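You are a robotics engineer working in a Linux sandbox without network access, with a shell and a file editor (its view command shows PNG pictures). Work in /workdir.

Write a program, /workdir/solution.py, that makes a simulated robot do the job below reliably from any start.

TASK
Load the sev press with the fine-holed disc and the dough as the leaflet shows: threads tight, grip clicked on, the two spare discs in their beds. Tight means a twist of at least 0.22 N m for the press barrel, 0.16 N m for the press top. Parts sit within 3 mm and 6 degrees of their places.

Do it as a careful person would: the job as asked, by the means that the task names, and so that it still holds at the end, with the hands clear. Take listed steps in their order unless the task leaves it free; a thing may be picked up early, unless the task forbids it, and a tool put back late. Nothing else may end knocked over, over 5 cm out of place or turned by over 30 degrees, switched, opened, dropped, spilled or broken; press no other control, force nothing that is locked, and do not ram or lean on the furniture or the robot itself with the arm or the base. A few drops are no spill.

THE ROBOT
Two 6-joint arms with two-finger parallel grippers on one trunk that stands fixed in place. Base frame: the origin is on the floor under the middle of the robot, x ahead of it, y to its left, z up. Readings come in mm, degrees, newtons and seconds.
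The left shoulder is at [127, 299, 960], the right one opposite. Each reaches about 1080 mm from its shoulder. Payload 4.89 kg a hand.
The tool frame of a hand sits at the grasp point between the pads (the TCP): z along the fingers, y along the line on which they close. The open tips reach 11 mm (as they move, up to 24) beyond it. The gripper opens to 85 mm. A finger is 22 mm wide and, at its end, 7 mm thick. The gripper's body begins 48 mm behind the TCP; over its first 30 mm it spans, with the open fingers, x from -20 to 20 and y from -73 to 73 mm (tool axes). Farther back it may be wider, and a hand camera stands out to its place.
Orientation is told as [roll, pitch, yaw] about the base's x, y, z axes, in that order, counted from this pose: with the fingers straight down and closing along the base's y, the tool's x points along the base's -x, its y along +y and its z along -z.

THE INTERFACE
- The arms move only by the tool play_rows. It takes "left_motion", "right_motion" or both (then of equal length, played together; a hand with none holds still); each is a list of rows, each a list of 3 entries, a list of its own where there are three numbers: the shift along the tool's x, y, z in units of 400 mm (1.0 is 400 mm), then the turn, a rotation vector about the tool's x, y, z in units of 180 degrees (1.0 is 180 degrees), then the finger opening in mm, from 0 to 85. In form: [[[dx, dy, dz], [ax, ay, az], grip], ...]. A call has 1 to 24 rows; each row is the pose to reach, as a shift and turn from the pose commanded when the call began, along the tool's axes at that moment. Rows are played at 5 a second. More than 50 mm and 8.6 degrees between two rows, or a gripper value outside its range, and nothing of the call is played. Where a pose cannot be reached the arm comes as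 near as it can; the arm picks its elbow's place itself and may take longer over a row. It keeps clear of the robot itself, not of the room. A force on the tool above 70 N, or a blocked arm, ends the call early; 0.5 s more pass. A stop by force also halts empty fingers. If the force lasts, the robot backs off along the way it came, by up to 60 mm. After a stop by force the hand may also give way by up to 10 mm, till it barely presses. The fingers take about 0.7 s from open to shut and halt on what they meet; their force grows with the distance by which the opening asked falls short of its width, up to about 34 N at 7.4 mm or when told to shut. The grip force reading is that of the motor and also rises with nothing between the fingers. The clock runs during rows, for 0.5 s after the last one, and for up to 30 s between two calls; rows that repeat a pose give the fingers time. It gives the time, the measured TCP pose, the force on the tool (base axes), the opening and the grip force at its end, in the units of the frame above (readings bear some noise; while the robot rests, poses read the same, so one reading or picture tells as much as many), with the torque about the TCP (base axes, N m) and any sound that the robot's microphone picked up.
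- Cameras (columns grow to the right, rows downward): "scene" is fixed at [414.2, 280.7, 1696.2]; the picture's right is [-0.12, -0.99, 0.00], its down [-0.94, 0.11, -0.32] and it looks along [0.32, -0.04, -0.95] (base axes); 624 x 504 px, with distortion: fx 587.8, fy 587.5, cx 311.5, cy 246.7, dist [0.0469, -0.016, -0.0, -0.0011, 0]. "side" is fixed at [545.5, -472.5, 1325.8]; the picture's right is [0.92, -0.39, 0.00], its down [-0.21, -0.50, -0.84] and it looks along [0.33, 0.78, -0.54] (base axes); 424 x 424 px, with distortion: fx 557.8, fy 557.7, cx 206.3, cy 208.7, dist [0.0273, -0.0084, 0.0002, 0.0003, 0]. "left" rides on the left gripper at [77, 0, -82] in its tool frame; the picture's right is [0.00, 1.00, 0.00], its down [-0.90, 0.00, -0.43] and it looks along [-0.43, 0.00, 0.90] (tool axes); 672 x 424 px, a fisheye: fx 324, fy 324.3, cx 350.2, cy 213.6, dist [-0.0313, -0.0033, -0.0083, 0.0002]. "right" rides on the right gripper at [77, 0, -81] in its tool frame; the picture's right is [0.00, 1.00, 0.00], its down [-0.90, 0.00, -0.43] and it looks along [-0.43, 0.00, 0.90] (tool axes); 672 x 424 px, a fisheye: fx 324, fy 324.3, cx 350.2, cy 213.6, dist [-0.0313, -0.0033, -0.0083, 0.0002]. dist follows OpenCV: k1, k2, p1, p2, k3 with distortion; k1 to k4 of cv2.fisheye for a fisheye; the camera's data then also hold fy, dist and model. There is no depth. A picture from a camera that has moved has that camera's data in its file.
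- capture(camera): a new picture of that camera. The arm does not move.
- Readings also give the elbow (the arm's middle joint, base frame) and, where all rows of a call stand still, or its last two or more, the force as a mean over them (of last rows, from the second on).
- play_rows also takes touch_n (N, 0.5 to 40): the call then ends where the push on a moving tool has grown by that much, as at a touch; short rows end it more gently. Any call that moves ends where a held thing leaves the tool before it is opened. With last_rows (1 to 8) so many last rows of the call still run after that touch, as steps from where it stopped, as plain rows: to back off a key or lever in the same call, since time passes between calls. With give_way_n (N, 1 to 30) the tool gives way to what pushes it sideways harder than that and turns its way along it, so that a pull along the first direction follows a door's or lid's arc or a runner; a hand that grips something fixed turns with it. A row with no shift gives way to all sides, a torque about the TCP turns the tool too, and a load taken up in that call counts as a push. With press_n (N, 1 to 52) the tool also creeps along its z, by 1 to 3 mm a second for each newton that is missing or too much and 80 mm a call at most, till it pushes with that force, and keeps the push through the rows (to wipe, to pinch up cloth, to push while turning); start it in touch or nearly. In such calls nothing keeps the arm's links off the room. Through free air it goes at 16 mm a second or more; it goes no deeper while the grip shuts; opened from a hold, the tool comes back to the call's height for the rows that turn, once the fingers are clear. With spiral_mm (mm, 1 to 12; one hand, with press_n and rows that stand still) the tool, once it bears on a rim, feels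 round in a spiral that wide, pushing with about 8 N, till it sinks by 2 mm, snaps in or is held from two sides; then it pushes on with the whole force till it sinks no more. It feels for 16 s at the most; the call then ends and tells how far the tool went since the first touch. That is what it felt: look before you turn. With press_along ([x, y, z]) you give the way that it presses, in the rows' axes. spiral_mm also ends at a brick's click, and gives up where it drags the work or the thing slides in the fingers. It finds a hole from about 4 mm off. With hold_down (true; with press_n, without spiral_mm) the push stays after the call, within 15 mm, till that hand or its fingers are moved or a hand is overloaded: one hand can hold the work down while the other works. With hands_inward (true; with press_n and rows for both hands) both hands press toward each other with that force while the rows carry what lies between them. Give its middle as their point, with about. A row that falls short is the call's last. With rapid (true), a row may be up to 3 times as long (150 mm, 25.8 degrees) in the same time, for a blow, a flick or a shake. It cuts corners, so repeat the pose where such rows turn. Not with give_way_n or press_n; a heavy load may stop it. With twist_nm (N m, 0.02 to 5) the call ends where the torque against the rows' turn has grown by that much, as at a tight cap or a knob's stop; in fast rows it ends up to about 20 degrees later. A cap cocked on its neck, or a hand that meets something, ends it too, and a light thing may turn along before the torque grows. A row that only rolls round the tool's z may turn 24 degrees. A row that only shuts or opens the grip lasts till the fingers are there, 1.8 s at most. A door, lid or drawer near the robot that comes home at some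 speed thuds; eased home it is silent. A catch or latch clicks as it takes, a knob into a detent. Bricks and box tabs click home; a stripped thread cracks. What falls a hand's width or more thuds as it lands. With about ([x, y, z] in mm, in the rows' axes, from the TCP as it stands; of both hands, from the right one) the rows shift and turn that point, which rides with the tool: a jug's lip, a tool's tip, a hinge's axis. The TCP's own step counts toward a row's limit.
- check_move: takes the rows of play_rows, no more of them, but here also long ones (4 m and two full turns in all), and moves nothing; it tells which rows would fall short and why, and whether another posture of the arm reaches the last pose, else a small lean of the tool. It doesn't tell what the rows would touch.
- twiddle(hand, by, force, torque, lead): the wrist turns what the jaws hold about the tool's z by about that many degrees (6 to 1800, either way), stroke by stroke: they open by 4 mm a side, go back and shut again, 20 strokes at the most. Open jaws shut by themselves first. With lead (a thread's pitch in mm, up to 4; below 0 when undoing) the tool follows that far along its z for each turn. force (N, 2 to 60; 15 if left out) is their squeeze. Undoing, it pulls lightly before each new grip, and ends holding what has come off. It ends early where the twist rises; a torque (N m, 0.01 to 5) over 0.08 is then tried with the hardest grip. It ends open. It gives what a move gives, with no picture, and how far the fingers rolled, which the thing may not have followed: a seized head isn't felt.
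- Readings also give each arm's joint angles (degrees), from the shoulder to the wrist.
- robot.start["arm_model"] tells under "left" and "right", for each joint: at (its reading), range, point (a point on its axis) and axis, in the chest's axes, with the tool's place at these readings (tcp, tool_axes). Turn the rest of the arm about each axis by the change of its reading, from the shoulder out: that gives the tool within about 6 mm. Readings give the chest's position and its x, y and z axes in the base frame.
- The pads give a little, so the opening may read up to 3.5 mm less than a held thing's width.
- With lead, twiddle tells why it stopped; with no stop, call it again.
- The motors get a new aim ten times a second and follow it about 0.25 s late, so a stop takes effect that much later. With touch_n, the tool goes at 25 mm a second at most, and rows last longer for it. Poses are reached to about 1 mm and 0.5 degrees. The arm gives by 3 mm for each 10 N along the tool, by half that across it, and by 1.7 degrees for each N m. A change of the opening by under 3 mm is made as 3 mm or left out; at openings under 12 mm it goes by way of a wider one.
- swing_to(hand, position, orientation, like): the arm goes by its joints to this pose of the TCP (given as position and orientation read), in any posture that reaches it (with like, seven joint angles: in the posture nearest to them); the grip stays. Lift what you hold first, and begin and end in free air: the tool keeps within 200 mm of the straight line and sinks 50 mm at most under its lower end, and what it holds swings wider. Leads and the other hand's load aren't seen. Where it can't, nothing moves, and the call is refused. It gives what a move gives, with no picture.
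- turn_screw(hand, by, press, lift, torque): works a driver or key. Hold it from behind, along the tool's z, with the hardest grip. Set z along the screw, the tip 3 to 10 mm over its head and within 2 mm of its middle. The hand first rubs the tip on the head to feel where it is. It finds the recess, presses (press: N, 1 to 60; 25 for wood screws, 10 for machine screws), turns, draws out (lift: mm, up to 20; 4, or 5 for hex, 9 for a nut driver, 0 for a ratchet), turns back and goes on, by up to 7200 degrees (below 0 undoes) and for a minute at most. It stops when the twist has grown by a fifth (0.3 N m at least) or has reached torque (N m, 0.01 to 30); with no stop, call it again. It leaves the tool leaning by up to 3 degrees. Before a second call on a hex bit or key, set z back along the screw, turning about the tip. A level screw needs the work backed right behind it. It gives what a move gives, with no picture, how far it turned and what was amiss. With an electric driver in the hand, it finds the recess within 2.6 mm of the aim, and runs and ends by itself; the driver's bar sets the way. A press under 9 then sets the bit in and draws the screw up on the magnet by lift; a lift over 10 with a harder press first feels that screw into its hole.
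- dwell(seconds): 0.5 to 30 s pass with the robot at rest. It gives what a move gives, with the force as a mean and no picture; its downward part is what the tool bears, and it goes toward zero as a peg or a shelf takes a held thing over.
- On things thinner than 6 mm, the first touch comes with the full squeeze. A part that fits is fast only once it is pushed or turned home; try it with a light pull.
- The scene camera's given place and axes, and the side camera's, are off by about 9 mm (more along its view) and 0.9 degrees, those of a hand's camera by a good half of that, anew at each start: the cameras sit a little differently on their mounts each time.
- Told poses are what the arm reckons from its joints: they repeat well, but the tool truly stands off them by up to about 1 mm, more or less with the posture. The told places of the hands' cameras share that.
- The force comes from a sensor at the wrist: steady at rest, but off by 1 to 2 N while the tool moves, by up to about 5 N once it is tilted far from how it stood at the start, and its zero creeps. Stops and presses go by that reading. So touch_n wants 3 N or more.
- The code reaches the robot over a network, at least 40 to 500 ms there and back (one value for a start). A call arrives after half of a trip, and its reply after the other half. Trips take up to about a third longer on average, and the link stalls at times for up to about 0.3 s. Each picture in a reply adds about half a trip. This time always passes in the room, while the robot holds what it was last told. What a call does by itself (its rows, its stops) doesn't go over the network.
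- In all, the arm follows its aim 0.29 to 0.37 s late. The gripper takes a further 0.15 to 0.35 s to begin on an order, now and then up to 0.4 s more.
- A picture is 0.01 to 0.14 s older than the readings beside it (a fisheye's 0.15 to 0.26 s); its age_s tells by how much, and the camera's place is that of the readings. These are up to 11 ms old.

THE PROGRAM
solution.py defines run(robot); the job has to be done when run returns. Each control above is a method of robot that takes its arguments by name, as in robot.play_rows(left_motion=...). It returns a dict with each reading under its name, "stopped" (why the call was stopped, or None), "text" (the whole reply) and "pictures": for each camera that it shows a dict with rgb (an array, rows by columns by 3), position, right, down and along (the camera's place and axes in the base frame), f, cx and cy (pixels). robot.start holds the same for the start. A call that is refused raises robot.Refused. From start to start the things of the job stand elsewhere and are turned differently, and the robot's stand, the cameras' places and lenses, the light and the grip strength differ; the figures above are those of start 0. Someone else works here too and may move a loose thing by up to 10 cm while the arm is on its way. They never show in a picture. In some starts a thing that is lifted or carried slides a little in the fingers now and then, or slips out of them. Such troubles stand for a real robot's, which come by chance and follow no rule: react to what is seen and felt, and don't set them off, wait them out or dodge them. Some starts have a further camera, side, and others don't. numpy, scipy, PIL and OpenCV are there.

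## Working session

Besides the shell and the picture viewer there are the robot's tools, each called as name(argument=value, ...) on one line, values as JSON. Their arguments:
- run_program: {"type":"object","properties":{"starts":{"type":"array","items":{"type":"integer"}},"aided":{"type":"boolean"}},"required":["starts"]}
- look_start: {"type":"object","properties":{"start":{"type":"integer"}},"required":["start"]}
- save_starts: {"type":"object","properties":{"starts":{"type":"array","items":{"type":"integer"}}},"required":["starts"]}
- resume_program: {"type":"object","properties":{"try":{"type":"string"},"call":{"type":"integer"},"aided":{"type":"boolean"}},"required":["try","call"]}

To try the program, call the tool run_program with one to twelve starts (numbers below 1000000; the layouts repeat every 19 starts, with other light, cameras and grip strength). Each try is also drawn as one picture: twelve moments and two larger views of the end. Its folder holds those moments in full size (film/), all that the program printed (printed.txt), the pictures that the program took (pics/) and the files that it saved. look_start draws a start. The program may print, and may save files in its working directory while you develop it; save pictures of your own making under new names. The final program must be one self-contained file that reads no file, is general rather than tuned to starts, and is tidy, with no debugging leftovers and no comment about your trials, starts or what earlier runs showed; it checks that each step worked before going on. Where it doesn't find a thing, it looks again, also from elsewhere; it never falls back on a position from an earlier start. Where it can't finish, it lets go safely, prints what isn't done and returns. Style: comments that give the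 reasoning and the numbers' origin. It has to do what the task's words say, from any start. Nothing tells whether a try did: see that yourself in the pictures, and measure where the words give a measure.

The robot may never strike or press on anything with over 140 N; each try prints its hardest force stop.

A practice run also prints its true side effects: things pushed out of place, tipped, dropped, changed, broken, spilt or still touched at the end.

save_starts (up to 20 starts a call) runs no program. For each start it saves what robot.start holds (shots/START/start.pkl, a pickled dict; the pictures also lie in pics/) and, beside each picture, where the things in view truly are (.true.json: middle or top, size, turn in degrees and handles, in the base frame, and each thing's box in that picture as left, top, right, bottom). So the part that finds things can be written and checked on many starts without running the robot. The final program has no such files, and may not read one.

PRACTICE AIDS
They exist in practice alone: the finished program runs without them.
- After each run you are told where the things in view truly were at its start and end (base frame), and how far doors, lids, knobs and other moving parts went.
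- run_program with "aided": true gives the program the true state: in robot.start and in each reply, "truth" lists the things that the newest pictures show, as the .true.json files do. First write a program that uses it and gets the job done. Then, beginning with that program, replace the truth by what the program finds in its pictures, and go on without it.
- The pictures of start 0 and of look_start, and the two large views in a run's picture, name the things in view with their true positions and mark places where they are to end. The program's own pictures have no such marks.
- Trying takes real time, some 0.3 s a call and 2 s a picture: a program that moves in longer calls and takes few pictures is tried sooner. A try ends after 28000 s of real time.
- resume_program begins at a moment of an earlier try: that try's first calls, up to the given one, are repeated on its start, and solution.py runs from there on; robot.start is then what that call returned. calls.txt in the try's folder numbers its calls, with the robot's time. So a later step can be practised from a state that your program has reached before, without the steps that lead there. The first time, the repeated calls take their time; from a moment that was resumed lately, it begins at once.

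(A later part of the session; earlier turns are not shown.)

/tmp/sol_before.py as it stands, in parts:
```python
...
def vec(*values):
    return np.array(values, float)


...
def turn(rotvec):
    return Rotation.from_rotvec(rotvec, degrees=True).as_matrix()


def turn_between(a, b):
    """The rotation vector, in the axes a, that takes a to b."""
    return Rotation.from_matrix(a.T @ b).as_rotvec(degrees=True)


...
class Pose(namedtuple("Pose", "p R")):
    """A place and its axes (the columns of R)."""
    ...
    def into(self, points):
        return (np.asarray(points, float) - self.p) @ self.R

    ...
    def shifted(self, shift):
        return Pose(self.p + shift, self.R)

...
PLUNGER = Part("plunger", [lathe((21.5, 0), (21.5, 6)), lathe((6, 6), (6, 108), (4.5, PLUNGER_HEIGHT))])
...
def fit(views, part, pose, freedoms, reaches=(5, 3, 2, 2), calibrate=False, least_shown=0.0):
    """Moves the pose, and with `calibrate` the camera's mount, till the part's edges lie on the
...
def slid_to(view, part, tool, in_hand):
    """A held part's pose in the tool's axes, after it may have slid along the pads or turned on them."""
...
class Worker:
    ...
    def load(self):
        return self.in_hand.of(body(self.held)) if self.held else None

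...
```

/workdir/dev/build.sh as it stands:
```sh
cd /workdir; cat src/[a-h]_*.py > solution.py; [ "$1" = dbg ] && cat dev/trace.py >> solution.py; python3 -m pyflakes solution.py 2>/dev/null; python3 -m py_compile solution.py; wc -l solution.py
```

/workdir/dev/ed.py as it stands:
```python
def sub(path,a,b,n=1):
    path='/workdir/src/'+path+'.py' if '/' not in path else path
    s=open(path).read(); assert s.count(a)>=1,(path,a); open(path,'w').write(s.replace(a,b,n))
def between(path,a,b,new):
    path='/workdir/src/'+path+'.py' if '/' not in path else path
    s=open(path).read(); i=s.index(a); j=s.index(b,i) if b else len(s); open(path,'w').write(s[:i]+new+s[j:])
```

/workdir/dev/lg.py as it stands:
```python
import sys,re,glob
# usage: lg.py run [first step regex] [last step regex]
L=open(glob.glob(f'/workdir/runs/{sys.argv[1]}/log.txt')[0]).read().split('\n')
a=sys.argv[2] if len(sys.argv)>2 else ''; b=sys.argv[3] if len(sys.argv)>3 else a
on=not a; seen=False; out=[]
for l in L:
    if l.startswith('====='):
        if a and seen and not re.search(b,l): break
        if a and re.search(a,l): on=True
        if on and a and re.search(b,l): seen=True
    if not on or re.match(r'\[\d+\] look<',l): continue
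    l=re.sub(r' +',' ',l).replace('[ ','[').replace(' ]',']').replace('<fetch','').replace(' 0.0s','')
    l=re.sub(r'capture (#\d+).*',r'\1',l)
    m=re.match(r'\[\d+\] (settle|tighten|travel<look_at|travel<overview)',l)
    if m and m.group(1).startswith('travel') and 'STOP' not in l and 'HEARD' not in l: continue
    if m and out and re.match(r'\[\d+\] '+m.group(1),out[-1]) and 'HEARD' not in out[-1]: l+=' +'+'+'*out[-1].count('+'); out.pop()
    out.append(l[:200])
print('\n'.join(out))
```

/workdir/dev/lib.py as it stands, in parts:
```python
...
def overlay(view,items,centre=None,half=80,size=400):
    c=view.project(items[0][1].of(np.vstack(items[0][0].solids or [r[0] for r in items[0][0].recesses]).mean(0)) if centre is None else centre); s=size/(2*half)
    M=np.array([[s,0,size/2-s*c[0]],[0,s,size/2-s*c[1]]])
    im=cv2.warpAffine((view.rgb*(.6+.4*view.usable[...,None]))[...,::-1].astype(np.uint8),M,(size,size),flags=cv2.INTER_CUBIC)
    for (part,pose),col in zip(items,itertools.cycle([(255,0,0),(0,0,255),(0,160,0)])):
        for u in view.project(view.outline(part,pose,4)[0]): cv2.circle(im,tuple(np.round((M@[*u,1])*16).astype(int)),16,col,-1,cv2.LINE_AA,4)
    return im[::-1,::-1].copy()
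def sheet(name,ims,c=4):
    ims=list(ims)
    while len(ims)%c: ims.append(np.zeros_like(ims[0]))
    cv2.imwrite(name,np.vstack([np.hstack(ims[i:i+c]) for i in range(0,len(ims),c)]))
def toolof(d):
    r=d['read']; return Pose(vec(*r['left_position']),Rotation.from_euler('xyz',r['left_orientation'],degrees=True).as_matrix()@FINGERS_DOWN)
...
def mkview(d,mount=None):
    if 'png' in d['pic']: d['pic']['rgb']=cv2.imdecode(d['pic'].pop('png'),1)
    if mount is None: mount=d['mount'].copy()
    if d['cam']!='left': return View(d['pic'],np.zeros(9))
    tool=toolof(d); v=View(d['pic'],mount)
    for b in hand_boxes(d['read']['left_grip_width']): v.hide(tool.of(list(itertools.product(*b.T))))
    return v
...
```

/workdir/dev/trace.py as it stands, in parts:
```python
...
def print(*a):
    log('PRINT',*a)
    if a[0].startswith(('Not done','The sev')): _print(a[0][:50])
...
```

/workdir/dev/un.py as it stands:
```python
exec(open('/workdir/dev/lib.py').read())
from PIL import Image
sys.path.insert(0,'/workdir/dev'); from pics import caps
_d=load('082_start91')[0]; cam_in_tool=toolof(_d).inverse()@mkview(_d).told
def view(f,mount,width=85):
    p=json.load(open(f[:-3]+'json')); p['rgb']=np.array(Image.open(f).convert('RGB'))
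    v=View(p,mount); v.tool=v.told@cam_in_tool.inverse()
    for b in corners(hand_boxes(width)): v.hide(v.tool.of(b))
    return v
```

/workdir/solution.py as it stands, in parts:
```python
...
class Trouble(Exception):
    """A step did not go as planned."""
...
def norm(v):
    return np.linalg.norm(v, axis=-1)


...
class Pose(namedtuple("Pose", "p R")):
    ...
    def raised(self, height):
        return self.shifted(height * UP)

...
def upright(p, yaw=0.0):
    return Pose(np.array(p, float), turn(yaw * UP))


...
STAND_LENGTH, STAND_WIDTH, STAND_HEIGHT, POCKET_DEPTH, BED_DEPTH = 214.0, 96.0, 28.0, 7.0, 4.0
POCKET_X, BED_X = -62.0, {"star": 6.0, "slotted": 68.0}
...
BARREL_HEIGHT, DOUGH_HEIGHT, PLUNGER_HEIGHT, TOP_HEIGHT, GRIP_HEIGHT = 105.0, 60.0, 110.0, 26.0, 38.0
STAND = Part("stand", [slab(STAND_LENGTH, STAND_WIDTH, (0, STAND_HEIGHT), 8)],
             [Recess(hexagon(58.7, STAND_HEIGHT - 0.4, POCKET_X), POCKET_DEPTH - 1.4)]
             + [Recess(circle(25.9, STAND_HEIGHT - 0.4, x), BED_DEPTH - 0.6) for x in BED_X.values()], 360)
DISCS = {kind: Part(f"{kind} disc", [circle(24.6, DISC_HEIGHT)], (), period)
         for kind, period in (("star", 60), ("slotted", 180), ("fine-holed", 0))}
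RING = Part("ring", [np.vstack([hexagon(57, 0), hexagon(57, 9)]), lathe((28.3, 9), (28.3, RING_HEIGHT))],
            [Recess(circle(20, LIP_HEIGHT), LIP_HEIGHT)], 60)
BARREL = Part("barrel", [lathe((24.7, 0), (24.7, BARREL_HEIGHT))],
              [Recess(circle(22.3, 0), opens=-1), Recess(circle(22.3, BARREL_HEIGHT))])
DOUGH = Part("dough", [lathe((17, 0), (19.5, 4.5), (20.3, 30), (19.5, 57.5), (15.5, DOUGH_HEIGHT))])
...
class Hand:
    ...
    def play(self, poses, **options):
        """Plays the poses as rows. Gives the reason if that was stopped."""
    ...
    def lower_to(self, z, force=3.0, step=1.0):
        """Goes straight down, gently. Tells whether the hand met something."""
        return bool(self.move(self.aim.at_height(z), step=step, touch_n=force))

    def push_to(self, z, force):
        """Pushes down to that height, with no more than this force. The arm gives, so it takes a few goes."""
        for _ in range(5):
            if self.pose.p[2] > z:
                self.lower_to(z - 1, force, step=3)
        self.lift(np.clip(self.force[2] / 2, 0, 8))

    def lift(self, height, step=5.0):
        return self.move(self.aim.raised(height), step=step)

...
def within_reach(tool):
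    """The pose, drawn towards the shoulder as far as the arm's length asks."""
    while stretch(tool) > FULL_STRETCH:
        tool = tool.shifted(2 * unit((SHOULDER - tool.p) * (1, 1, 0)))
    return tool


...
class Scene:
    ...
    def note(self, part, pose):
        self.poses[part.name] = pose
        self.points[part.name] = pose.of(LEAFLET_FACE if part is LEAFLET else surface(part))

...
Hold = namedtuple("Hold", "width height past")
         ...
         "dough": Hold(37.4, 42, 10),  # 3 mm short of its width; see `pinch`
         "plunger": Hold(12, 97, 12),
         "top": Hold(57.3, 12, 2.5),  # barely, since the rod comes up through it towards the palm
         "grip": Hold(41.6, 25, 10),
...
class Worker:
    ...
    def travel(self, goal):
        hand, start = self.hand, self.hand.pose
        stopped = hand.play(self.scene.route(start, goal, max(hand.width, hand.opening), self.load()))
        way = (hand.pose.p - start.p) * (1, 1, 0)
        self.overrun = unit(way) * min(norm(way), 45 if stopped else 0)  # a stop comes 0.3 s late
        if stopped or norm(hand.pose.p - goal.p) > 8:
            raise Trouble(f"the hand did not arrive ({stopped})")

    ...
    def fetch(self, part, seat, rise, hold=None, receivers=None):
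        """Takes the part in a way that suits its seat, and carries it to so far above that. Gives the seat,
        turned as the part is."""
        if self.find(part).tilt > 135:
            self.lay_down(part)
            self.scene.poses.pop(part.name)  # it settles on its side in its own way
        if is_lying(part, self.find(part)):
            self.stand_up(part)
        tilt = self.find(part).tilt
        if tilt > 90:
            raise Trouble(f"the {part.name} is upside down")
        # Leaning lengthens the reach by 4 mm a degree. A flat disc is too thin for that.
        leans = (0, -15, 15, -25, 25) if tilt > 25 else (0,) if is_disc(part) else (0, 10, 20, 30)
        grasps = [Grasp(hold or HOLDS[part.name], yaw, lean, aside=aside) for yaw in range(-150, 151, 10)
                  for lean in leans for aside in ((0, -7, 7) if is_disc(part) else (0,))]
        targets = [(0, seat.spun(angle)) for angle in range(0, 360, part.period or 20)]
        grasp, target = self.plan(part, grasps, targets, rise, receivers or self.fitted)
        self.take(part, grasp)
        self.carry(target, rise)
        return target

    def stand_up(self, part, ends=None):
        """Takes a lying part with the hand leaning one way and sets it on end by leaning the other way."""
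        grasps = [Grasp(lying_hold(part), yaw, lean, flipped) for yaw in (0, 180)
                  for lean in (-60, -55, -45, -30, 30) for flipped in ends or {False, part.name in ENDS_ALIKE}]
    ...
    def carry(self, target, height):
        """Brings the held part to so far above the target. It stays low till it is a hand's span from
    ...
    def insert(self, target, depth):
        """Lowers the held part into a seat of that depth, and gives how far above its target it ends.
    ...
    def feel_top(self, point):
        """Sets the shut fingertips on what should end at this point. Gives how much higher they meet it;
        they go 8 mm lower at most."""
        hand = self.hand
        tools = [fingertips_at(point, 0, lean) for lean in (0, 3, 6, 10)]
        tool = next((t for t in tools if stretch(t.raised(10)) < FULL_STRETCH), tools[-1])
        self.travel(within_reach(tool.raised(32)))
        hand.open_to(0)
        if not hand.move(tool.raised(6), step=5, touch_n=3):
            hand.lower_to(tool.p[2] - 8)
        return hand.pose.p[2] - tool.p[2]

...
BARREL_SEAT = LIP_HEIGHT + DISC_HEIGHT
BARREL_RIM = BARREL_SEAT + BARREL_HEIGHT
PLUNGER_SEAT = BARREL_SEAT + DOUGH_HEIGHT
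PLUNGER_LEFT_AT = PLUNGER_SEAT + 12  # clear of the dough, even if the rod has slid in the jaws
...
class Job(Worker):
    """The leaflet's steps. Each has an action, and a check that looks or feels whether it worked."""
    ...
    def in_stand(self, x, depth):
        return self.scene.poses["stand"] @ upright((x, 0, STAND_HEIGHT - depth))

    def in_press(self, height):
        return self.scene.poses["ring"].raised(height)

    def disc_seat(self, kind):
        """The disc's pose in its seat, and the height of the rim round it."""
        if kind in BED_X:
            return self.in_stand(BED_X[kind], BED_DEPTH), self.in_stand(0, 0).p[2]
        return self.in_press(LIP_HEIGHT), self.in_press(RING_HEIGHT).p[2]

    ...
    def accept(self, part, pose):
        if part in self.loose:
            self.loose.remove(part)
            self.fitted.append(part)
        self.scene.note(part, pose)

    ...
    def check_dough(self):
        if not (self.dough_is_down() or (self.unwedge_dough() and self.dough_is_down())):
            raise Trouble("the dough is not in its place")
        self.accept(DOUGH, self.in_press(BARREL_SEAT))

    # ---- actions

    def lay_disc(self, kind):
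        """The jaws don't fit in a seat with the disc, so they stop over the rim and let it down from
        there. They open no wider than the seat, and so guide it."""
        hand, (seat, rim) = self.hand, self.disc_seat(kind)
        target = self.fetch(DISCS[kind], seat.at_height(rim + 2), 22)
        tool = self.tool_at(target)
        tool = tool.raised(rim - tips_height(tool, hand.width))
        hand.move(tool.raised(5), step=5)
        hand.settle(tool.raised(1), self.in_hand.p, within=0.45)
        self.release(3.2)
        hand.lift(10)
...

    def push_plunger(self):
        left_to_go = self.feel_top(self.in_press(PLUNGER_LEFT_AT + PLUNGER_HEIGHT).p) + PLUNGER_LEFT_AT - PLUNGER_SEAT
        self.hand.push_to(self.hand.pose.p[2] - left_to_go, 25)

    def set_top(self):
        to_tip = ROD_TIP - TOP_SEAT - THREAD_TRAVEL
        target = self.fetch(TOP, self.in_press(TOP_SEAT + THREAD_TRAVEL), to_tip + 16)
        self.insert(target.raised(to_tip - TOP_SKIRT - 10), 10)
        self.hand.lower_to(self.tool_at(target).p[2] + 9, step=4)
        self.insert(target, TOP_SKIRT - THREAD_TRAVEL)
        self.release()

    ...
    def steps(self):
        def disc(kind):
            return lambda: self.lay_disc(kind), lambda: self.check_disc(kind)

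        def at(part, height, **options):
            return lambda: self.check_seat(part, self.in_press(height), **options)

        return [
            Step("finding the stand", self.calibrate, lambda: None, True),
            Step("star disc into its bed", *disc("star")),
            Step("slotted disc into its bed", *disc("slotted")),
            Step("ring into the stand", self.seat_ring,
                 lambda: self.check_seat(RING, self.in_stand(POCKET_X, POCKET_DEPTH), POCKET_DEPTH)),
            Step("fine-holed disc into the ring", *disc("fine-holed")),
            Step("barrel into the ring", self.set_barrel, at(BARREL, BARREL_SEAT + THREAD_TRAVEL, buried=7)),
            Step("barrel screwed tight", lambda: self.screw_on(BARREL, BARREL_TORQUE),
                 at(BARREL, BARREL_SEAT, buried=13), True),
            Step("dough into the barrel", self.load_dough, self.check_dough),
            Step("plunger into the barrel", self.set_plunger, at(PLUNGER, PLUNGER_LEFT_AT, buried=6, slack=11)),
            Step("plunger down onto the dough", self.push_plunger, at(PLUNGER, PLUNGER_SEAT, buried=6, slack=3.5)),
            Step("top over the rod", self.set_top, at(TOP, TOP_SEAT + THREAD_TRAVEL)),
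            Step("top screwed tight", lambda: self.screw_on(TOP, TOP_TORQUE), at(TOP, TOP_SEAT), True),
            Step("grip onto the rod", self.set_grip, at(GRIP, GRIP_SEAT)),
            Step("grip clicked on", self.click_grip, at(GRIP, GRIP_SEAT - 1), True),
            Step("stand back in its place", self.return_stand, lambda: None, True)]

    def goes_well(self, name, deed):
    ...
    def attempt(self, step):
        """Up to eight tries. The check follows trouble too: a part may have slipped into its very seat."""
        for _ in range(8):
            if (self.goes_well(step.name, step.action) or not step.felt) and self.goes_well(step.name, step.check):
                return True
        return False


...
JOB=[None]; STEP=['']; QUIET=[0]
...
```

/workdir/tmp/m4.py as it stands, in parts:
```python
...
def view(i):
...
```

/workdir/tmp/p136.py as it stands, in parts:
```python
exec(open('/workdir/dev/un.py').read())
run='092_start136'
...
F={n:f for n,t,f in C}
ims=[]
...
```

```bash
cd /workdir && python3 dev/lg.py 094_start136 "plunger into" "plunger down" | head -60; cat >> tmp/p136.py <<'E'
ims=[]
for a in (276,285,290):
    im=cv2.imread(F[a]); ims.append(im[::-1,::-1].copy())
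    print(a,json.load(open(F[a][:-3]+'json'))['position'], view(F[a],mount).tool.p, view(F[a],mount).tool.yaw, view(F[a],mount).tool.tilt)
sheet('tmp/a.png',[cv2.resize(i[:,136:536],None,fx=1.4,fy=1.4) for i in ims],3)
E
python3 tmp/p136.py | tail -3
```

```text
===== plunger into the barrel t=692
 > plan plunger [124] [18] 22 [7] -> (G(0,0,0,0) <[866.5 216.7 869.5] y2.6 t0.0>) 0.2s
[310] travel<look_from [909. 439.5 891.6] [-0.1 0.1 0.] F [0. 0.8 1.] T 0.01 w 84.9 0.1 
[312] #51
 > locate [1] plunger <[908.8 439.6 739.7] y-0.0 t0.0> -> (<[909.2 439.4 739.7] y-0.0 t0.0> 0.83)
[313] take [909. 439.6 891.7] [-0.1 0.1 0.] F [-0.2 0.6 0.8] T 0.01 w 34.0 0.1 
[314] take [909.1 439.3 853.1] [-0.1 0.1 0.] F [-0.3 0.5 0.1] T 0.0 w 33.6 0.0 
[315] take [909. 439.4 849.2] [-0.1 0.1 0.] F [0.2 0.2 0.2] T 0.01 w 33.6 0.2 
[316] open_to<grip [909. 439.4 849.3] [-0.1 0.1 0.] F [0.1 0.3 0.3] T 0.01 w 11.5 21.3 
[317] lift<take [908.8 439.3 861.3] [-0.1 0.1 0.] F [0.5 0.7 -1.8] T -0.01 w 11.5 21.7 
[318] travel<carry [886.8 324.7 894.6] [0. 0.1 2.6] F [0.2 -0.1 -1.1] T 0.0 w 11.5 22.0 
[319] travel<carry [866.2 216.3 1001.1] [0. 0.1 2.6] F [-0.1 0.6 -1.6] T 0.0 w 11.5 21.3 
[321] #52
 TRUE plunger [866.0, 217.0, 947.0] 75.0 0 [891.0, 1002.0]
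 > locate [1] stand <[832.9 268.8 739.7] y122.6 t0.0> -> (<[833.9 268.2 739.7] y122.7 t0.0> 1.00)
[322] settle<insert [866.5 216.2 985.] [0. 0.1 2.6] F [-0.6 -0.1 -0.5] T 0.01 w 11.5 21.3 
[323] lower_to<insert [866.9 216.6 979.6] [0. 0. 2.6] F [-0.5 0.2 -1.4] T 0.01 w 11.5 21.2 touch
 > insert <[866.5 216.7 869.5] y2.6 t0.0> 3 -> 0.50
[324] lower_to<push_to [867. 216.4 954.2] [0. -0.2 2.6] F [-1. 0.5 9.8] T 0.0 w 11.5 21.1 
[325] lower_to<push_to [866.9 216.4 946.2] [0. -0.2 2.6] F [-0.8 0.9 9.7] T 0.02 w 11.5 21.7 
[326] lift<push_to [866.4 216.3 946.2] [0. -0.2 2.6] F [1.3 0.9 2.8] T 0.03 w 11.5 20.7 
[327] open_to<release [866.5 216.3 945.2] [0. -0.1 2.6] F [-0.3 -0.2 0.6] T 0.0 w 40.0 0.1 
[328] travel<look_from [866.9 216.3 992.8] [0.2 0.2 60.] F [0.5 -0.3 0.4] T -0.01 w 85.1 0.1 
[330] #53
 TRUE plunger [867.0, 217.0, 892.0] 75.0 0 [837.0, 947.0]
[331] travel<look_from [867.3 216.5 993.] [-0.1 0.1 -60.2] F [-0.1 0.6 0.] T 0.0 w 85.1 0.0 
[333] #54
 > fit [2] plunger <[866.5 216.7 837.] y122.6 t0.0> -> (<[866.8 216.4 836.4] y122.6 t0.0> 0.89)
===== plunger down onto the dough t=739
[334] travel<feel_top [867. 216.6 1004.4] [-0.3 0.2 -0.1] F [0.3 0.7 0.] T -0.01 w 85.1 0.1 
[335] open_to<feel_top [867. 216.6 1004.4] [-0.3 0.2 -0.2] F [0.2 0.7 -0.1] T -0.01 w 0.0 23.5 
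[336] feel_top<push_plunger [866.9 216.8 978.4] [-0.3 0.1 -0.2] F [0.1 0.5 1.] T 0.01 w 0.0 22.9 
[337] lower_to<feel_top [866.6 216.7 970.6] [-0.3 0.2 -0.2] F [-0.3 -0.1 1.3] T 0.02 w 0.0 24.0 touch
 > feel_top [866.8 216.4 948.5] -> -2.30
[338] lower_to<push_to [867. 216.7 965.7] [-0.3 -0.1 -0.2] F [-0.2 0.5 9.3] T 0.02 w 0.0 19.1 
[339] lower_to<push_to [866.8 216.5 960.1] [-0.3 -0.1 -0.2] F [0.1 0.4 10.3] T -0.01 w 0.0 18.6 
[340] lift<push_to [867.1 216.6 959.9] [-0.3 0.1 -0.2] F [-0.3 0. 2.9] T 0.0 w 0.0 23.5 
[341] travel<look_from [866.8 216.5 980.8] [-0.1 0.2 -59.6] F [-0.3 0.2 0.1] T -0.01 w 85.1 0.1 
[343] #55
 TRUE plunger [867.0, 217.0, 881.0] 75.0 0 [826.0, 936.0]
[344] travel<look_from [866.7 216.6 981.2] [0.2 -0.2 60.1] F [-0.1 0.2 -0.1] T -0.01 w 85.1 0.1 
[346] #56
 > fit [2] plunger <[866.8 216.4 825.] y122.6 t0.0> -> (<[866.6 216.4 825.8] y122.6 t0.0> 0.86)
276 [831.4, 441.2, 973.4] [908.72 440.03 891.64] 0.13529868743616016 179.66236833292
285 [789.2, 214.3, 1081.7] [ 867.22  217.15 1000.65] 2.7977950295809153 179.73424810591533
290 [801.7, 214.9, 1073.4] [876.87 217.25 989.68] 2.8028550283881684 178.25259001410237
```

View /workdir/tmp/a.png

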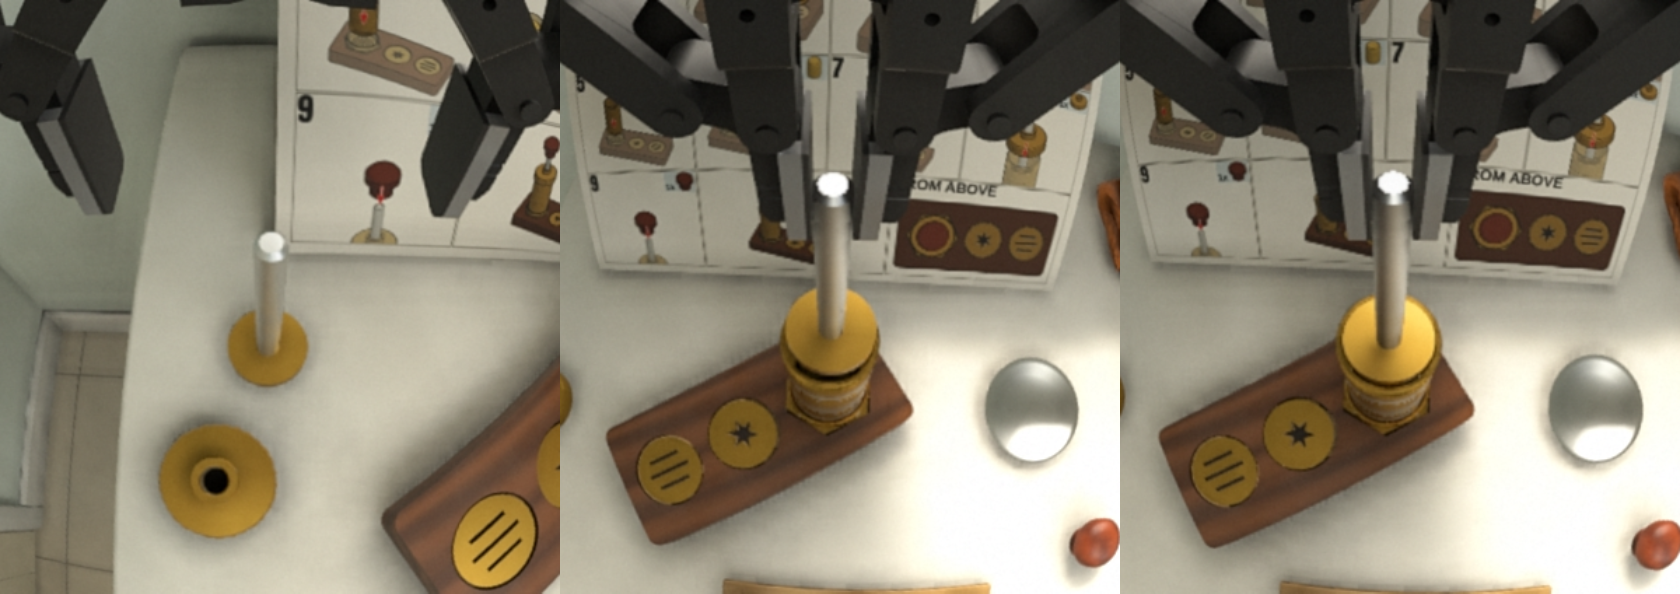

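```bash
cd /workdir && cat >> tmp/p136.py <<'E'
print('---')
D=load('094_start136'); d=D[52]; ih=Pose(*d['in_hand']); print('in_hand',ih.p,ih.tilt)
ims=[]
v=mkview(d); t=toolof(d); r=slid_to(v,PLUNGER,t,ih); print('094',r.p-ih.p,turn_between(ih.R,r.R)); ims.append(overlay(v,[(PLUNGER,t@ih),(PLUNGER,t@r)],half=90,size=520))
for a in (285,290):
    v=view(F[a],mount,11.5); t=v.tool
    r=slid_to(v,PLUNGER,t,ih); print(a,r.p-ih.p,turn_between(ih.R,r.R),(t@r).p,(t@ih).p)
    print(' near',fit([v],PLUNGER,t@ih,np.c_[t.R.T,np.zeros((3,3))],(3,2,2))[1])
    for ang in range(-8,9,2):
        g=t@Pose(vec(0,0,10),turn(vec(0,ang,0)))@ih.shifted(-vec(0,0,10))
        p,m=fit([v],PLUNGER,g,np.c_[t.R.T[1:],np.zeros((2,3))],(3,2,2)); print('   ',ang,t.into(p.p)-t.into(g.p),round(m,2))
    ims.append(overlay(v,[(PLUNGER,t@ih),(PLUNGER,t@r)],half=90,size=520))
sheet('tmp/a.png',ims,3)
E
python3 tmp/p136.py | sed -n '/---/,$p'
```

```text
---
in_hand [ -0.43   0.17 109.59] 179.85857867966234
094 [0. 0. 0.] [0. 0. 0.]
285 [ 0.93 -0.08 11.41] [-0.    0.04 -0.  ] [867.25 217.39 879.64] [868.12 217.5  891.06]
 near 0.3431372549019608
    -8 [ 0.   -0.43 -0.19] 0.21
    -6 [0.   0.02 1.93] 0.19
    -4 [0.   1.01 0.32] 0.2
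    -2 [-0.    0.89 -0.59] 0.18
    0 [0.   0.57 0.74] 0.21
    2 [-0.    0.43  3.19] 0.44
    4 [0.   0.65 2.31] 0.64
    6 [ 0.    0.41 -1.03] 0.39
    8 [-0.    0.3  -0.14] 0.36
290 [ 4.52  0.66 14.3 ] [-0.    6.44 -0.01] [869.02 217.31 865.98] [873.99 216.94 880.13]
 near 0.18556701030927836
    -8 [-0.    1.15 -1.22] 0.22
    -6 [-0.    0.26  0.2 ] 0.27
    -4 [-0.   -0.15 -2.61] 0.22
    -2 [0.   0.71 0.24] 0.18
    0 [-0.    0.03 -1.88] 0.19
    2 [ 0.   -0.08  2.77] 0.21
    4 [0.   0.43 4.17] 0.55
    6 [ 0.   -0.27  0.91] 0.62
    8 [-0.  -0.3 -2.1] 0.49
```

View /workdir/tmp/a.png

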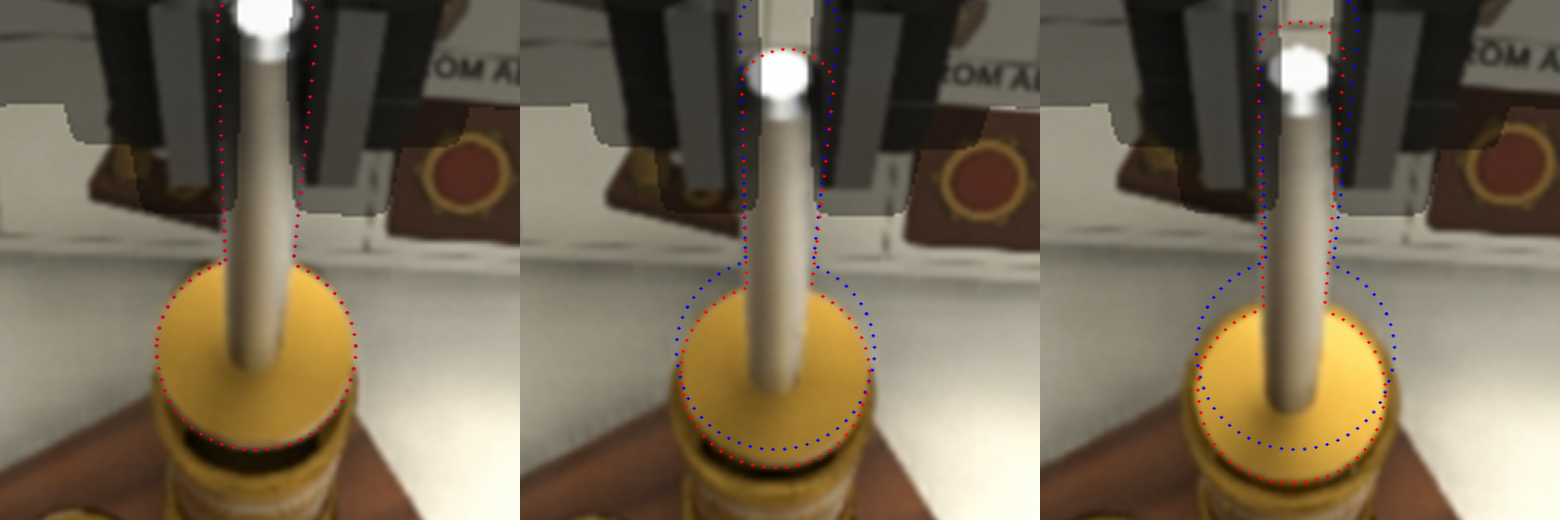

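```bash
cd /workdir && ls runs/*/log.txt | wc -l; for f in runs/0[5-9]*/log.txt; do awk -v f=$(basename $(dirname $f)) '/^=====/{step=$0} /SLID/{s=$0; getline a; n=0; res=""; while(n<60 && (getline a)>0){n++; if(a~/> insert|PRINT|SLID|release/){res=a; break}} print f, s, "|", substr(res,1,8) ".." substr(res,length(res)-38)}' $f; done | sed 's/  */ /g' | cut -c1-150
```

```text
80
052_start19 SLID barrel [3. 0.6 0.2] [-0. 0.1 0. ] | [180] op..F [-0.8 0.5 1.9] T -0.05 w 64.8 0.1 
052_start22 SLID barrel [ 0.1 0.6 -1.8] [-0. -0. -0.] | [204] op.. F [ 0.3 -0.5 0.1] T 0.08 w 64.4 0.1 
052_start30 SLID barrel [-1. -0.1 -1.5] [-0. -0. -0.] | [229] op.. F [ 0.3 0.8 -0.2] T 0.18 w 64.4 0.5 
052_start30 SLID barrel [4.2 0.1 9.7] [-0. 0.3 -0. ] | SLID ..D barrel [-3. -0.1 2.9] [ 0. -0. 0.]
053_start20 SLID barrel [ 0. 0.2 -2.2] [-0. -0. -0.] | [232] op...6] F [0.9 0.2 0.9] T 0.05 w 64.4 0.0 
053_start20 SLID dough [-0.2 -0.3 3.3] [ 0. -0.7 -0. ] | [337] op..] F [ 1. 0.1 -0.2] T 0.0 w 48.8 0.1 
053_start20 SLID dough [1.5 0.2 4.2] [ 0. 0.9 -0. ] | > ins..4 835.4] y9.0 t0.0> 36.10 -> -2.84 0.0s
053_start25 SLID barrel [-0.6 -0.3 -1.9] [0. 0. 0.] | [316] op..F [ 0.9 -0.2 0.6] T -0.01 w 64.5 0.1 
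053_start26 SLID dough [-7.7 0.1 5.4] [-0. 8.8 -0. ] | [361] op...9] F [1.8 0.3 1.2] T 0.22 w 47.5 0.0 
067_start39 SLID top [0. 0.2 4.1] [-0. 0.7 0. ] | [228] op..F [ 0.3 -0.6 0.5] T -0.01 w 72.0 0.0 
067_start39 SLID barrel [-0.8 -0. -1.6] [ 0. -0. -0.] | [242] op.. F [ 1.3 -1.1 -0.6] T -0.2 w 63.7 0.1 
067_start41 SLID barrel [ 0. -0.3 -2.7] [-0. 0. -0.] | [151] op..0.3] F [1.2 0.4 0.1] T 0.0 w 64.3 0.0 
067_start49 SLID barrel [-0.7 0. -2.2] [ 0. 0. -0.] | [196] op.. F [ 1.2 -0.3 1.5] T 0.05 w 63.3 0.0 
068_start38 SLID barrel [ 2.6 -0.2 0.5] [-0. -0.2 0. ] | [162] op..] F [-1.8 -1.7 -1.9] T 0.2 w 64.4 0.0 
068_start38 SLID barrel [ 0.1 0.4 -2.7] [-0. -0. -0.] | [202] op...3] F [0.5 2. 0.2] T 0.23 w 64.4 0.1 
068_start40 SLID barrel [ 0.1 0.3 -2.7] [ 0. -0. -0.] | [153] op.. F [ 0.2 -1.2 0. ] T 0.14 w 64.3 0.0 
068_start42 SLID star disc [ 3.6 0.1 -1.7] [-0.1 0.5 -0. ] | [55] ope.. F [-0.1 0.5 1.2] T 0.02 w 51.3 0.1 
068_start42 SLID ring [ 0.2 -0.2 3.8] [0.2 0.2 0. ] | > ins..3 759.5] y59.8 t0.0> 7.00 -> -0.66 0.0s
068_start42 SLID top [0.2 0.2 4.7] [-0. 1.3 0. ] | [194] op.. ] F [0.1 0.3 1.9] T -0.01 w 71.4 0.1 
068_start44 SLID star disc [-3. 0.3 -0.6] [ 1.3 -3.7 0. ] | [51] ope.. F [ 0.1 0.7 -0.3] T 0.03 w 51.6 0.1 
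068_start44 SLID barrel [ 0.3 -0.1 -3.1] [0. 0. 0.] | [152] op..F [ 0.8 -0.2 -0.8] T -0.03 w 64.3 0.1 
068_start44 SLID barrel [-0.5 -0.3 -2.1] [ 0. -0. 0.] | [215] op...9] F [1.3 0.2 0.4] T 0.07 w 64.3 0.0 
068_start46 SLID barrel [-0.5 0.2 -2.3] [ 0. -0. 0.] | [196] op.. F [ 0.5 -0.1 -1.3] T 0.08 w 64.0 0.3 
068_start46 SLID barrel [-2.1 0.4 -1.6] [-0. -1.2 -0. ] | [212] op..4] F [0.4 2.1 0.3] T -0.17 w 63.6 0.0 
068_start47 SLID barrel [ 0.2 -0.6 -2.4] [-0. 0. 0.] | [151] op.. F [ 0.4 -2.3 3.1] T 0.23 w 64.4 0.0 
068_start47 SLID barrel [-0.5 0.1 -2.1] [ 0. 0. -0.] | [194] op..F [-0.3 -1.2 -1.3] T -0.07 w 64.4 0.2 
072_start48 SLID dough [ 1.1 -0. -5. ] [ 0. 17.1 -0. ] | [328] op.. F [-1. -0.7 1.1] T 0.03 w 50.6 0.0 
072_start50 SLID star disc [-0. 0.1 -2.5] [0. 0. 0.] | [93] ope.. F [ 0.4 0.2 -0.3] T 0.03 w 52.4 0.1 
072_start50 SLID top [-0.3 0.2 -0. ] [ 0. -4.2 0. ] | PRINT FE..PRINT FETCHED: fetched
072_start51 SLID ring [-0.9 0.2 5.1] [0.2 0.3 0. ] | [227] op.. F [-0.3 -0.1 0. ] T 0.01 w 70.7 0.1 
072_start51 SLID dough [ 0.7 -0.1 0.9] [ 0. -2.6 -0. ] | [338] op.. F [-0.2 0.2 -0.9] T 0.01 w 51.5 0.0 
072_start51 SLID grip [ 0.6 -0.2 4. ] [0. 0.4 0. ] | [396] op...9] F [0.2 0.4 1. ] T 0.06 w 55.5 0.1 
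072_start51 SLID grip [0.1 0.3 3.1] [ 0. -0.6 0. ] | [453] op.. F [-1.2 0.4 -0.9] T 0.03 w 55.2 0.1 
073_start53 SLID ring [-0.2 -0.1 4.6] [ 0. -0.1 0. ] | > ins.. 759.4] y-33.4 t0.0> 7.00 -> -0.32 0.0s
073_start53 SLID dough [-3.1 -0. -3.5] [-0. 13.3 0. ] | [433] op.. F [-1.8 1.2 -0.5] T 0.06 w 50.8 0.1 
073_start54 SLID slotted disc [ 0.1 -0.6 -0.8] [-2.4 4.5 0. ] | [239] op..6.5] F [0.5 0.5 0.5] T 0.0 w 52.0 0.0 
073_start55 SLID dough [-5. 0.1 5.1] [-0. 5.4 0. ] | [463] op.. F [ 0.7 -1.4 2.1] T 0.21 w 50.0 0.2 
073_start57 SLID slotted disc [ 2.7 -0.4 -0.2] [ 2.2 0.2 -0. ] | [245] op..] F [ 0.2 -0.1 0.9] T 0.0 w 52.1 0.0 
073_start57 SLID plunger [ 0.1 -0.2 15.2] [ 0. 1.7 -0. ] | PRINT FE..PRINT FETCHED: fetched
073_start57 SLID grip [-0.2 -0. 4.4] [-0. -0.7 -0. ] | [796] op.. F [ 0.2 -0.2 1.1] T 0.02 w 55.1 0.1 
078_start69 SLID barrel [2. 0.1 2.8] [ 0. 2.9 -0. ] | [197] op..3] F [0.3 0.7 1.4] T -0.08 w 63.6 0.2 
078_start71 SLID barrel [ 0. -0.5 -1.9] [0. 0. 0.] | [191] op.. F [-0.5 0.1 -0.6] T 0.01 w 64.3 0.0 
078_start71 SLID top [ 1. -0.2 2.5] [-0. 2.2 0. ] | > ins..50.5 914.7] y8.8 t0.0> 10 -> -5.42 0.0s
078_start72 SLID barrel [-0.3 0.3 -2.2] [-0. 0. -0.] | [200] op..F [-0.4 -0.1 0.5] T -0.03 w 64.4 0.0 
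078_start72 SLID dough [ 0.6 0.1 -2.2] [0. 3.9 0. ] | > ins..7 847.9] y6.5 t0.0> 23.73 -> -2.57 0.0s
078_start73 SLID barrel [-0. 0.2 -2.2] [ 0. -0. 0.] | [154] op.. F [-2.3 -3.5 -0.1] T 0.36 w 64.8 0.0 
078_start73 SLID barrel [-1. -0. -1.7] [ 0. -0. -0.] | [194] op...5] F [1.7 0.4 0.9] T 0.17 w 64.8 0.2 
078_start74 SLID barrel [-0.3 -0.1 -1.9] [ 0. 0. -0.] | [263] op..F [ 0.7 1.1 -0.4] T -0.17 w 64.4 0.0 
079_start72 SLID plunger [-0.1 -0.3 6. ] [ 0. -3.4 0. ] | [45] ope.. F [-0.3 0.3 -0.2] T 0.01 w 25.5 0.0 
080_start76 SLID barrel [-0.1 0. -2.5] [ 0. -0. -0.] | [148] op.. F [ 0.1 -0.8 -0.3] T 0.06 w 64.4 0.0 
080_start77 SLID barrel [-0.6 -0.3 -1.8] [0. 0. 0.] | [240] op.. F [-0.2 0.6 -2.8] T 0.11 w 64.4 0.9 
080_start79 SLID barrel [-0.1 0. -2.4] [0. 0. 0.] | [154] op..] F [-0.2 -0.7 1.1] T 0.1 w 64.3 0.0 
080_start79 SLID plunger [-1.6 -0.1 4.6] [-0. 0. 0.] | > ins..217.4 868.4] y2.6 t0.0> 3 -> -1.19 0.0s
080_start82 SLID barrel [ 0.2 0.2 -2.2] [-0. 0. 0.] | [154] op.. F [ 2.2 -2.1 -1. ] T 0.32 w 64.5 0.2 
080_start84 SLID barrel [-0.7 0.4 -1.8] [-0. 0. 0.] | [274] op..F [-0.1 -0.6 0.8] T -0.02 w 64.7 0.0 
080_start85 SLID barrel [-0.1 -0.3 -2.1] [-0. -0. 0.] | [233] op..F [ 0.2 -1.8 0.9] T -0.13 w 64.3 0.1 
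080_start86 SLID barrel [-0.7 0.4 -1.6] [ 0. -0. -0.] | [189] op.. F [-0.8 -0.4 -2. ] T 0.04 w 64.4 0.1 
080_start86 SLID barrel [ 0.2 0.2 -2.2] [0. 0. 0.] | [204] op..] F [ 0.5 -2.2 0.5] T 0.3 w 63.7 0.1 
080_start87 SLID barrel [-0.4 0.3 -1.9] [-0. -0. 0.] | [189] op..F [ 1.3 -1.9 -2.8] T -0.18 w 64.0 0.0 
082_start91 SLID ring [-0.4 0.2 5.3] [-1.2 -0.8 0. ] | > ins... 760.8] y86.5 t0.0> 7.00 -> 1.81 0.0s
082_start91 SLID barrel [ 0.3 -0.2 -2.1] [0. 0. 0.] | [149] op.. F [ 1.2 -3.1 0.4] T 0.33 w 64.8 0.0 
082_start91 SLID barrel [-0.9 0. -1.9] [-0. -0. 0.] | [190] op.. F [-0.5 4.5 0.4] T 0.42 w 64.8 0.0 
082_start91 SLID top [ 0.4 -0.3 2.6] [0. 0.6 0. ] | > ins..89.9 915.6] y6.5 t0.0> 10 -> -4.93 0.0s
084_start91 SLID top [0.2 0.1 3.7] [0. 0.3 0. ] | > ins..89.7 915.6] y6.5 t0.0> 10 -> -4.87 0.0s
094_start136 SLID star disc [-3.9 -0. -0.5] [0. 0.3 0. ] | [51] ope...1] F [0.3 0.8 0.2] T 0.01 w 51.3 0.1 
094_start136 SLID barrel [ 0.2 0. -2.1] [0. 0. 0.] | [189] op..F [-0.6 1. 0.4] T -0.07 w 64.4 0.1 
```

```bash
cd /workdir; python3 - <<'E'
import sys; sys.path.insert(0,'dev')
from ed import *
sub('g_work','''         "plunger": Hold(12, 97, 12),
''','''         "plunger": Hold(12, 84, 12),  # with the rod along the pads' whole length, so that it can't swing
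''')
sub('g_work','''        self.carry(target, rise)
        return target
''','''        self.carry(target, rise)
        # One view can't tell a long slide to within the seats' play. The dough has more play, and dents.
        if part is not DOUGH and norm(self.in_hand.p - self.as_taken.p) > 8:
            raise Trouble(f"the {part.name} has slid in the jaws")
        return target
''')
sub('g_work','''        they go 8 mm lower at most."""''','''        they search from 40 mm above to 18 below."""''')
sub('g_work','''self.travel(within_reach(tool.raised(32)))''','''self.travel(within_reach(tool.raised(40)))''')
sub('g_work','''            hand.lower_to(tool.p[2] - 8)
        return hand''','''            hand.lower_to(tool.p[2] - 18)
        return hand''')
sub('h_job','''        self.accept(DOUGH, self.in_press(BARREL_SEAT))
''','''        self.accept(DOUGH, self.in_press(BARREL_SEAT))

    def feel_plunger(self):
        """Sets the fingertips on the rod's tip, and gives how far the plunger is short of the dough."""
        return self.feel_top(self.in_press(PLUNGER_LEFT_AT + PLUNGER_HEIGHT).p) + PLUNGER_LEFT_AT - PLUNGER_SEAT

    def check_plunger(self):
        """Feels that the piston is 10 mm or more down the bore. If it sits askew there, the next push rights it."""
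        short = self.feel_plunger()
        self.hand.lift(25, step=8)
        if not -3.5 < short < BARREL_RIM - PLUNGER_SEAT - 10:
            raise Trouble("the plunger is not in its place")
        self.accept(PLUNGER, self.in_press(PLUNGER_SEAT + short))
''')
between('h_job','    def push_plunger','    def set_top','''    def push_plunger(self):
        short = self.feel_plunger()
        self.hand.push_to(self.hand.pose.p[2] - short, 25)

''')
sub('h_job','self.set_plunger, at(PLUNGER, PLUNGER_LEFT_AT, buried=6, slack=11)),','self.set_plunger, self.check_plunger),')
E
cat > dev/x136.py <<'E'
def _run(robot):
    job=Job(robot); JOB[0]=job
    job.hand.mount[:]=[2.045,1.0547,-1.2627,0.0146,0.675,-0.358,0,0,0]
    job.scene.table=740.05
    job.scene.note(STAND,upright((832.977,269.937,740.05),122.591))
    job.accept(RING,job.in_stand(POCKET_X,POCKET_DEPTH))
    for k in DISCS: job.accept(DISCS[k],job.disc_seat(k)[0])
    job.accept(BARREL,job.in_press(BARREL_SEAT)); job.accept(DOUGH,job.in_press(BARREL_SEAT))
    job.hand.opening=job.hand.width
    steps=job.steps()
    while 'plunger into' not in steps[0].name: steps.pop(0)
    _print(job.goes_well('check',steps[0].check), job.attempt(steps[1]))
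E
sh dev/build.sh dbg; cat dev/x136.py >> solution.py
```

```text
1977 solution.py
```

resume_program(try="092_start136", call=296, aided=true)

```text
start 136: the program ran to its end; ended at 746 s after 52 calls; force stops 0; side effects: none; picture: runs/095_start136/film.png
truly, at the start (base frame, mm): sev press stand middle [834.0, 268.0, 754.0], turned 123.0 degrees; six-sided ring middle [661.0, 347.0, 749.0], turned -37.0 degrees; fine-holed disc middle [692.0, 185.0, 761.0], turned -90.0 degrees; potato dough roll middle [622.0, 165.0, 770.0], turned 66.0 degrees; plunger middle [909.0, 440.0, 795.0], turned 72.0 degrees; star disc middle [692.0, 107.0, 761.0], turned -90.0 degrees; slotted disc middle [692.0, 263.0, 761.0], turned -90.0 degrees; press barrel middle [716.0, 479.0, 765.0], turned -107.0 degrees; press top middle [836.0, 464.0, 753.0], turned -92.0 degrees; wooden palm grip middle [739.0, -2.0, 759.0], turned 75.0 degrees; disc board middle [692.0, 185.0, 750.0], turned -90.0 degrees; folded blue t-shirt middle [825.0, -178.0, 771.0], turned -89.0 degrees; folded blue t-shirt middle [823.0, -175.0, 750.0], turned -91.0 degrees; steel saucer middle [857.0, 50.0, 745.0], turned 180.0 degrees
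truly, at the end (base frame, mm): sev press stand middle [834.0, 268.0, 754.0], turned 123.0 degrees; six-sided ring middle [867.0, 217.0, 770.0], turned -60.0 degrees; fine-holed disc middle [867.0, 218.0, 766.0], turned -90.0 degrees; potato dough roll middle [866.0, 218.0, 797.0], turned 79.0 degrees; plunger middle [869.0, 217.0, 882.0], turned 78.0 degrees; star disc middle [830.0, 275.0, 765.0], turned -176.0 degrees; slotted disc middle [797.0, 326.0, 765.0], turned -57.0 degrees; press barrel middle [867.0, 217.0, 820.0], turned 174.0 degrees; press top middle [837.0, 464.0, 753.0], turned -92.0 degrees; wooden palm grip middle [739.0, -2.0, 759.0], turned 75.0 degrees; sev press leaflet middle [1063.0, 226.0, 873.0], turned -90.0 degrees; steel saucer middle [857.0, 50.0, 745.0], turned 180.0 degrees; disc board middle [692.0, 185.0, 750.0], turned -90.0 degrees
True True
```

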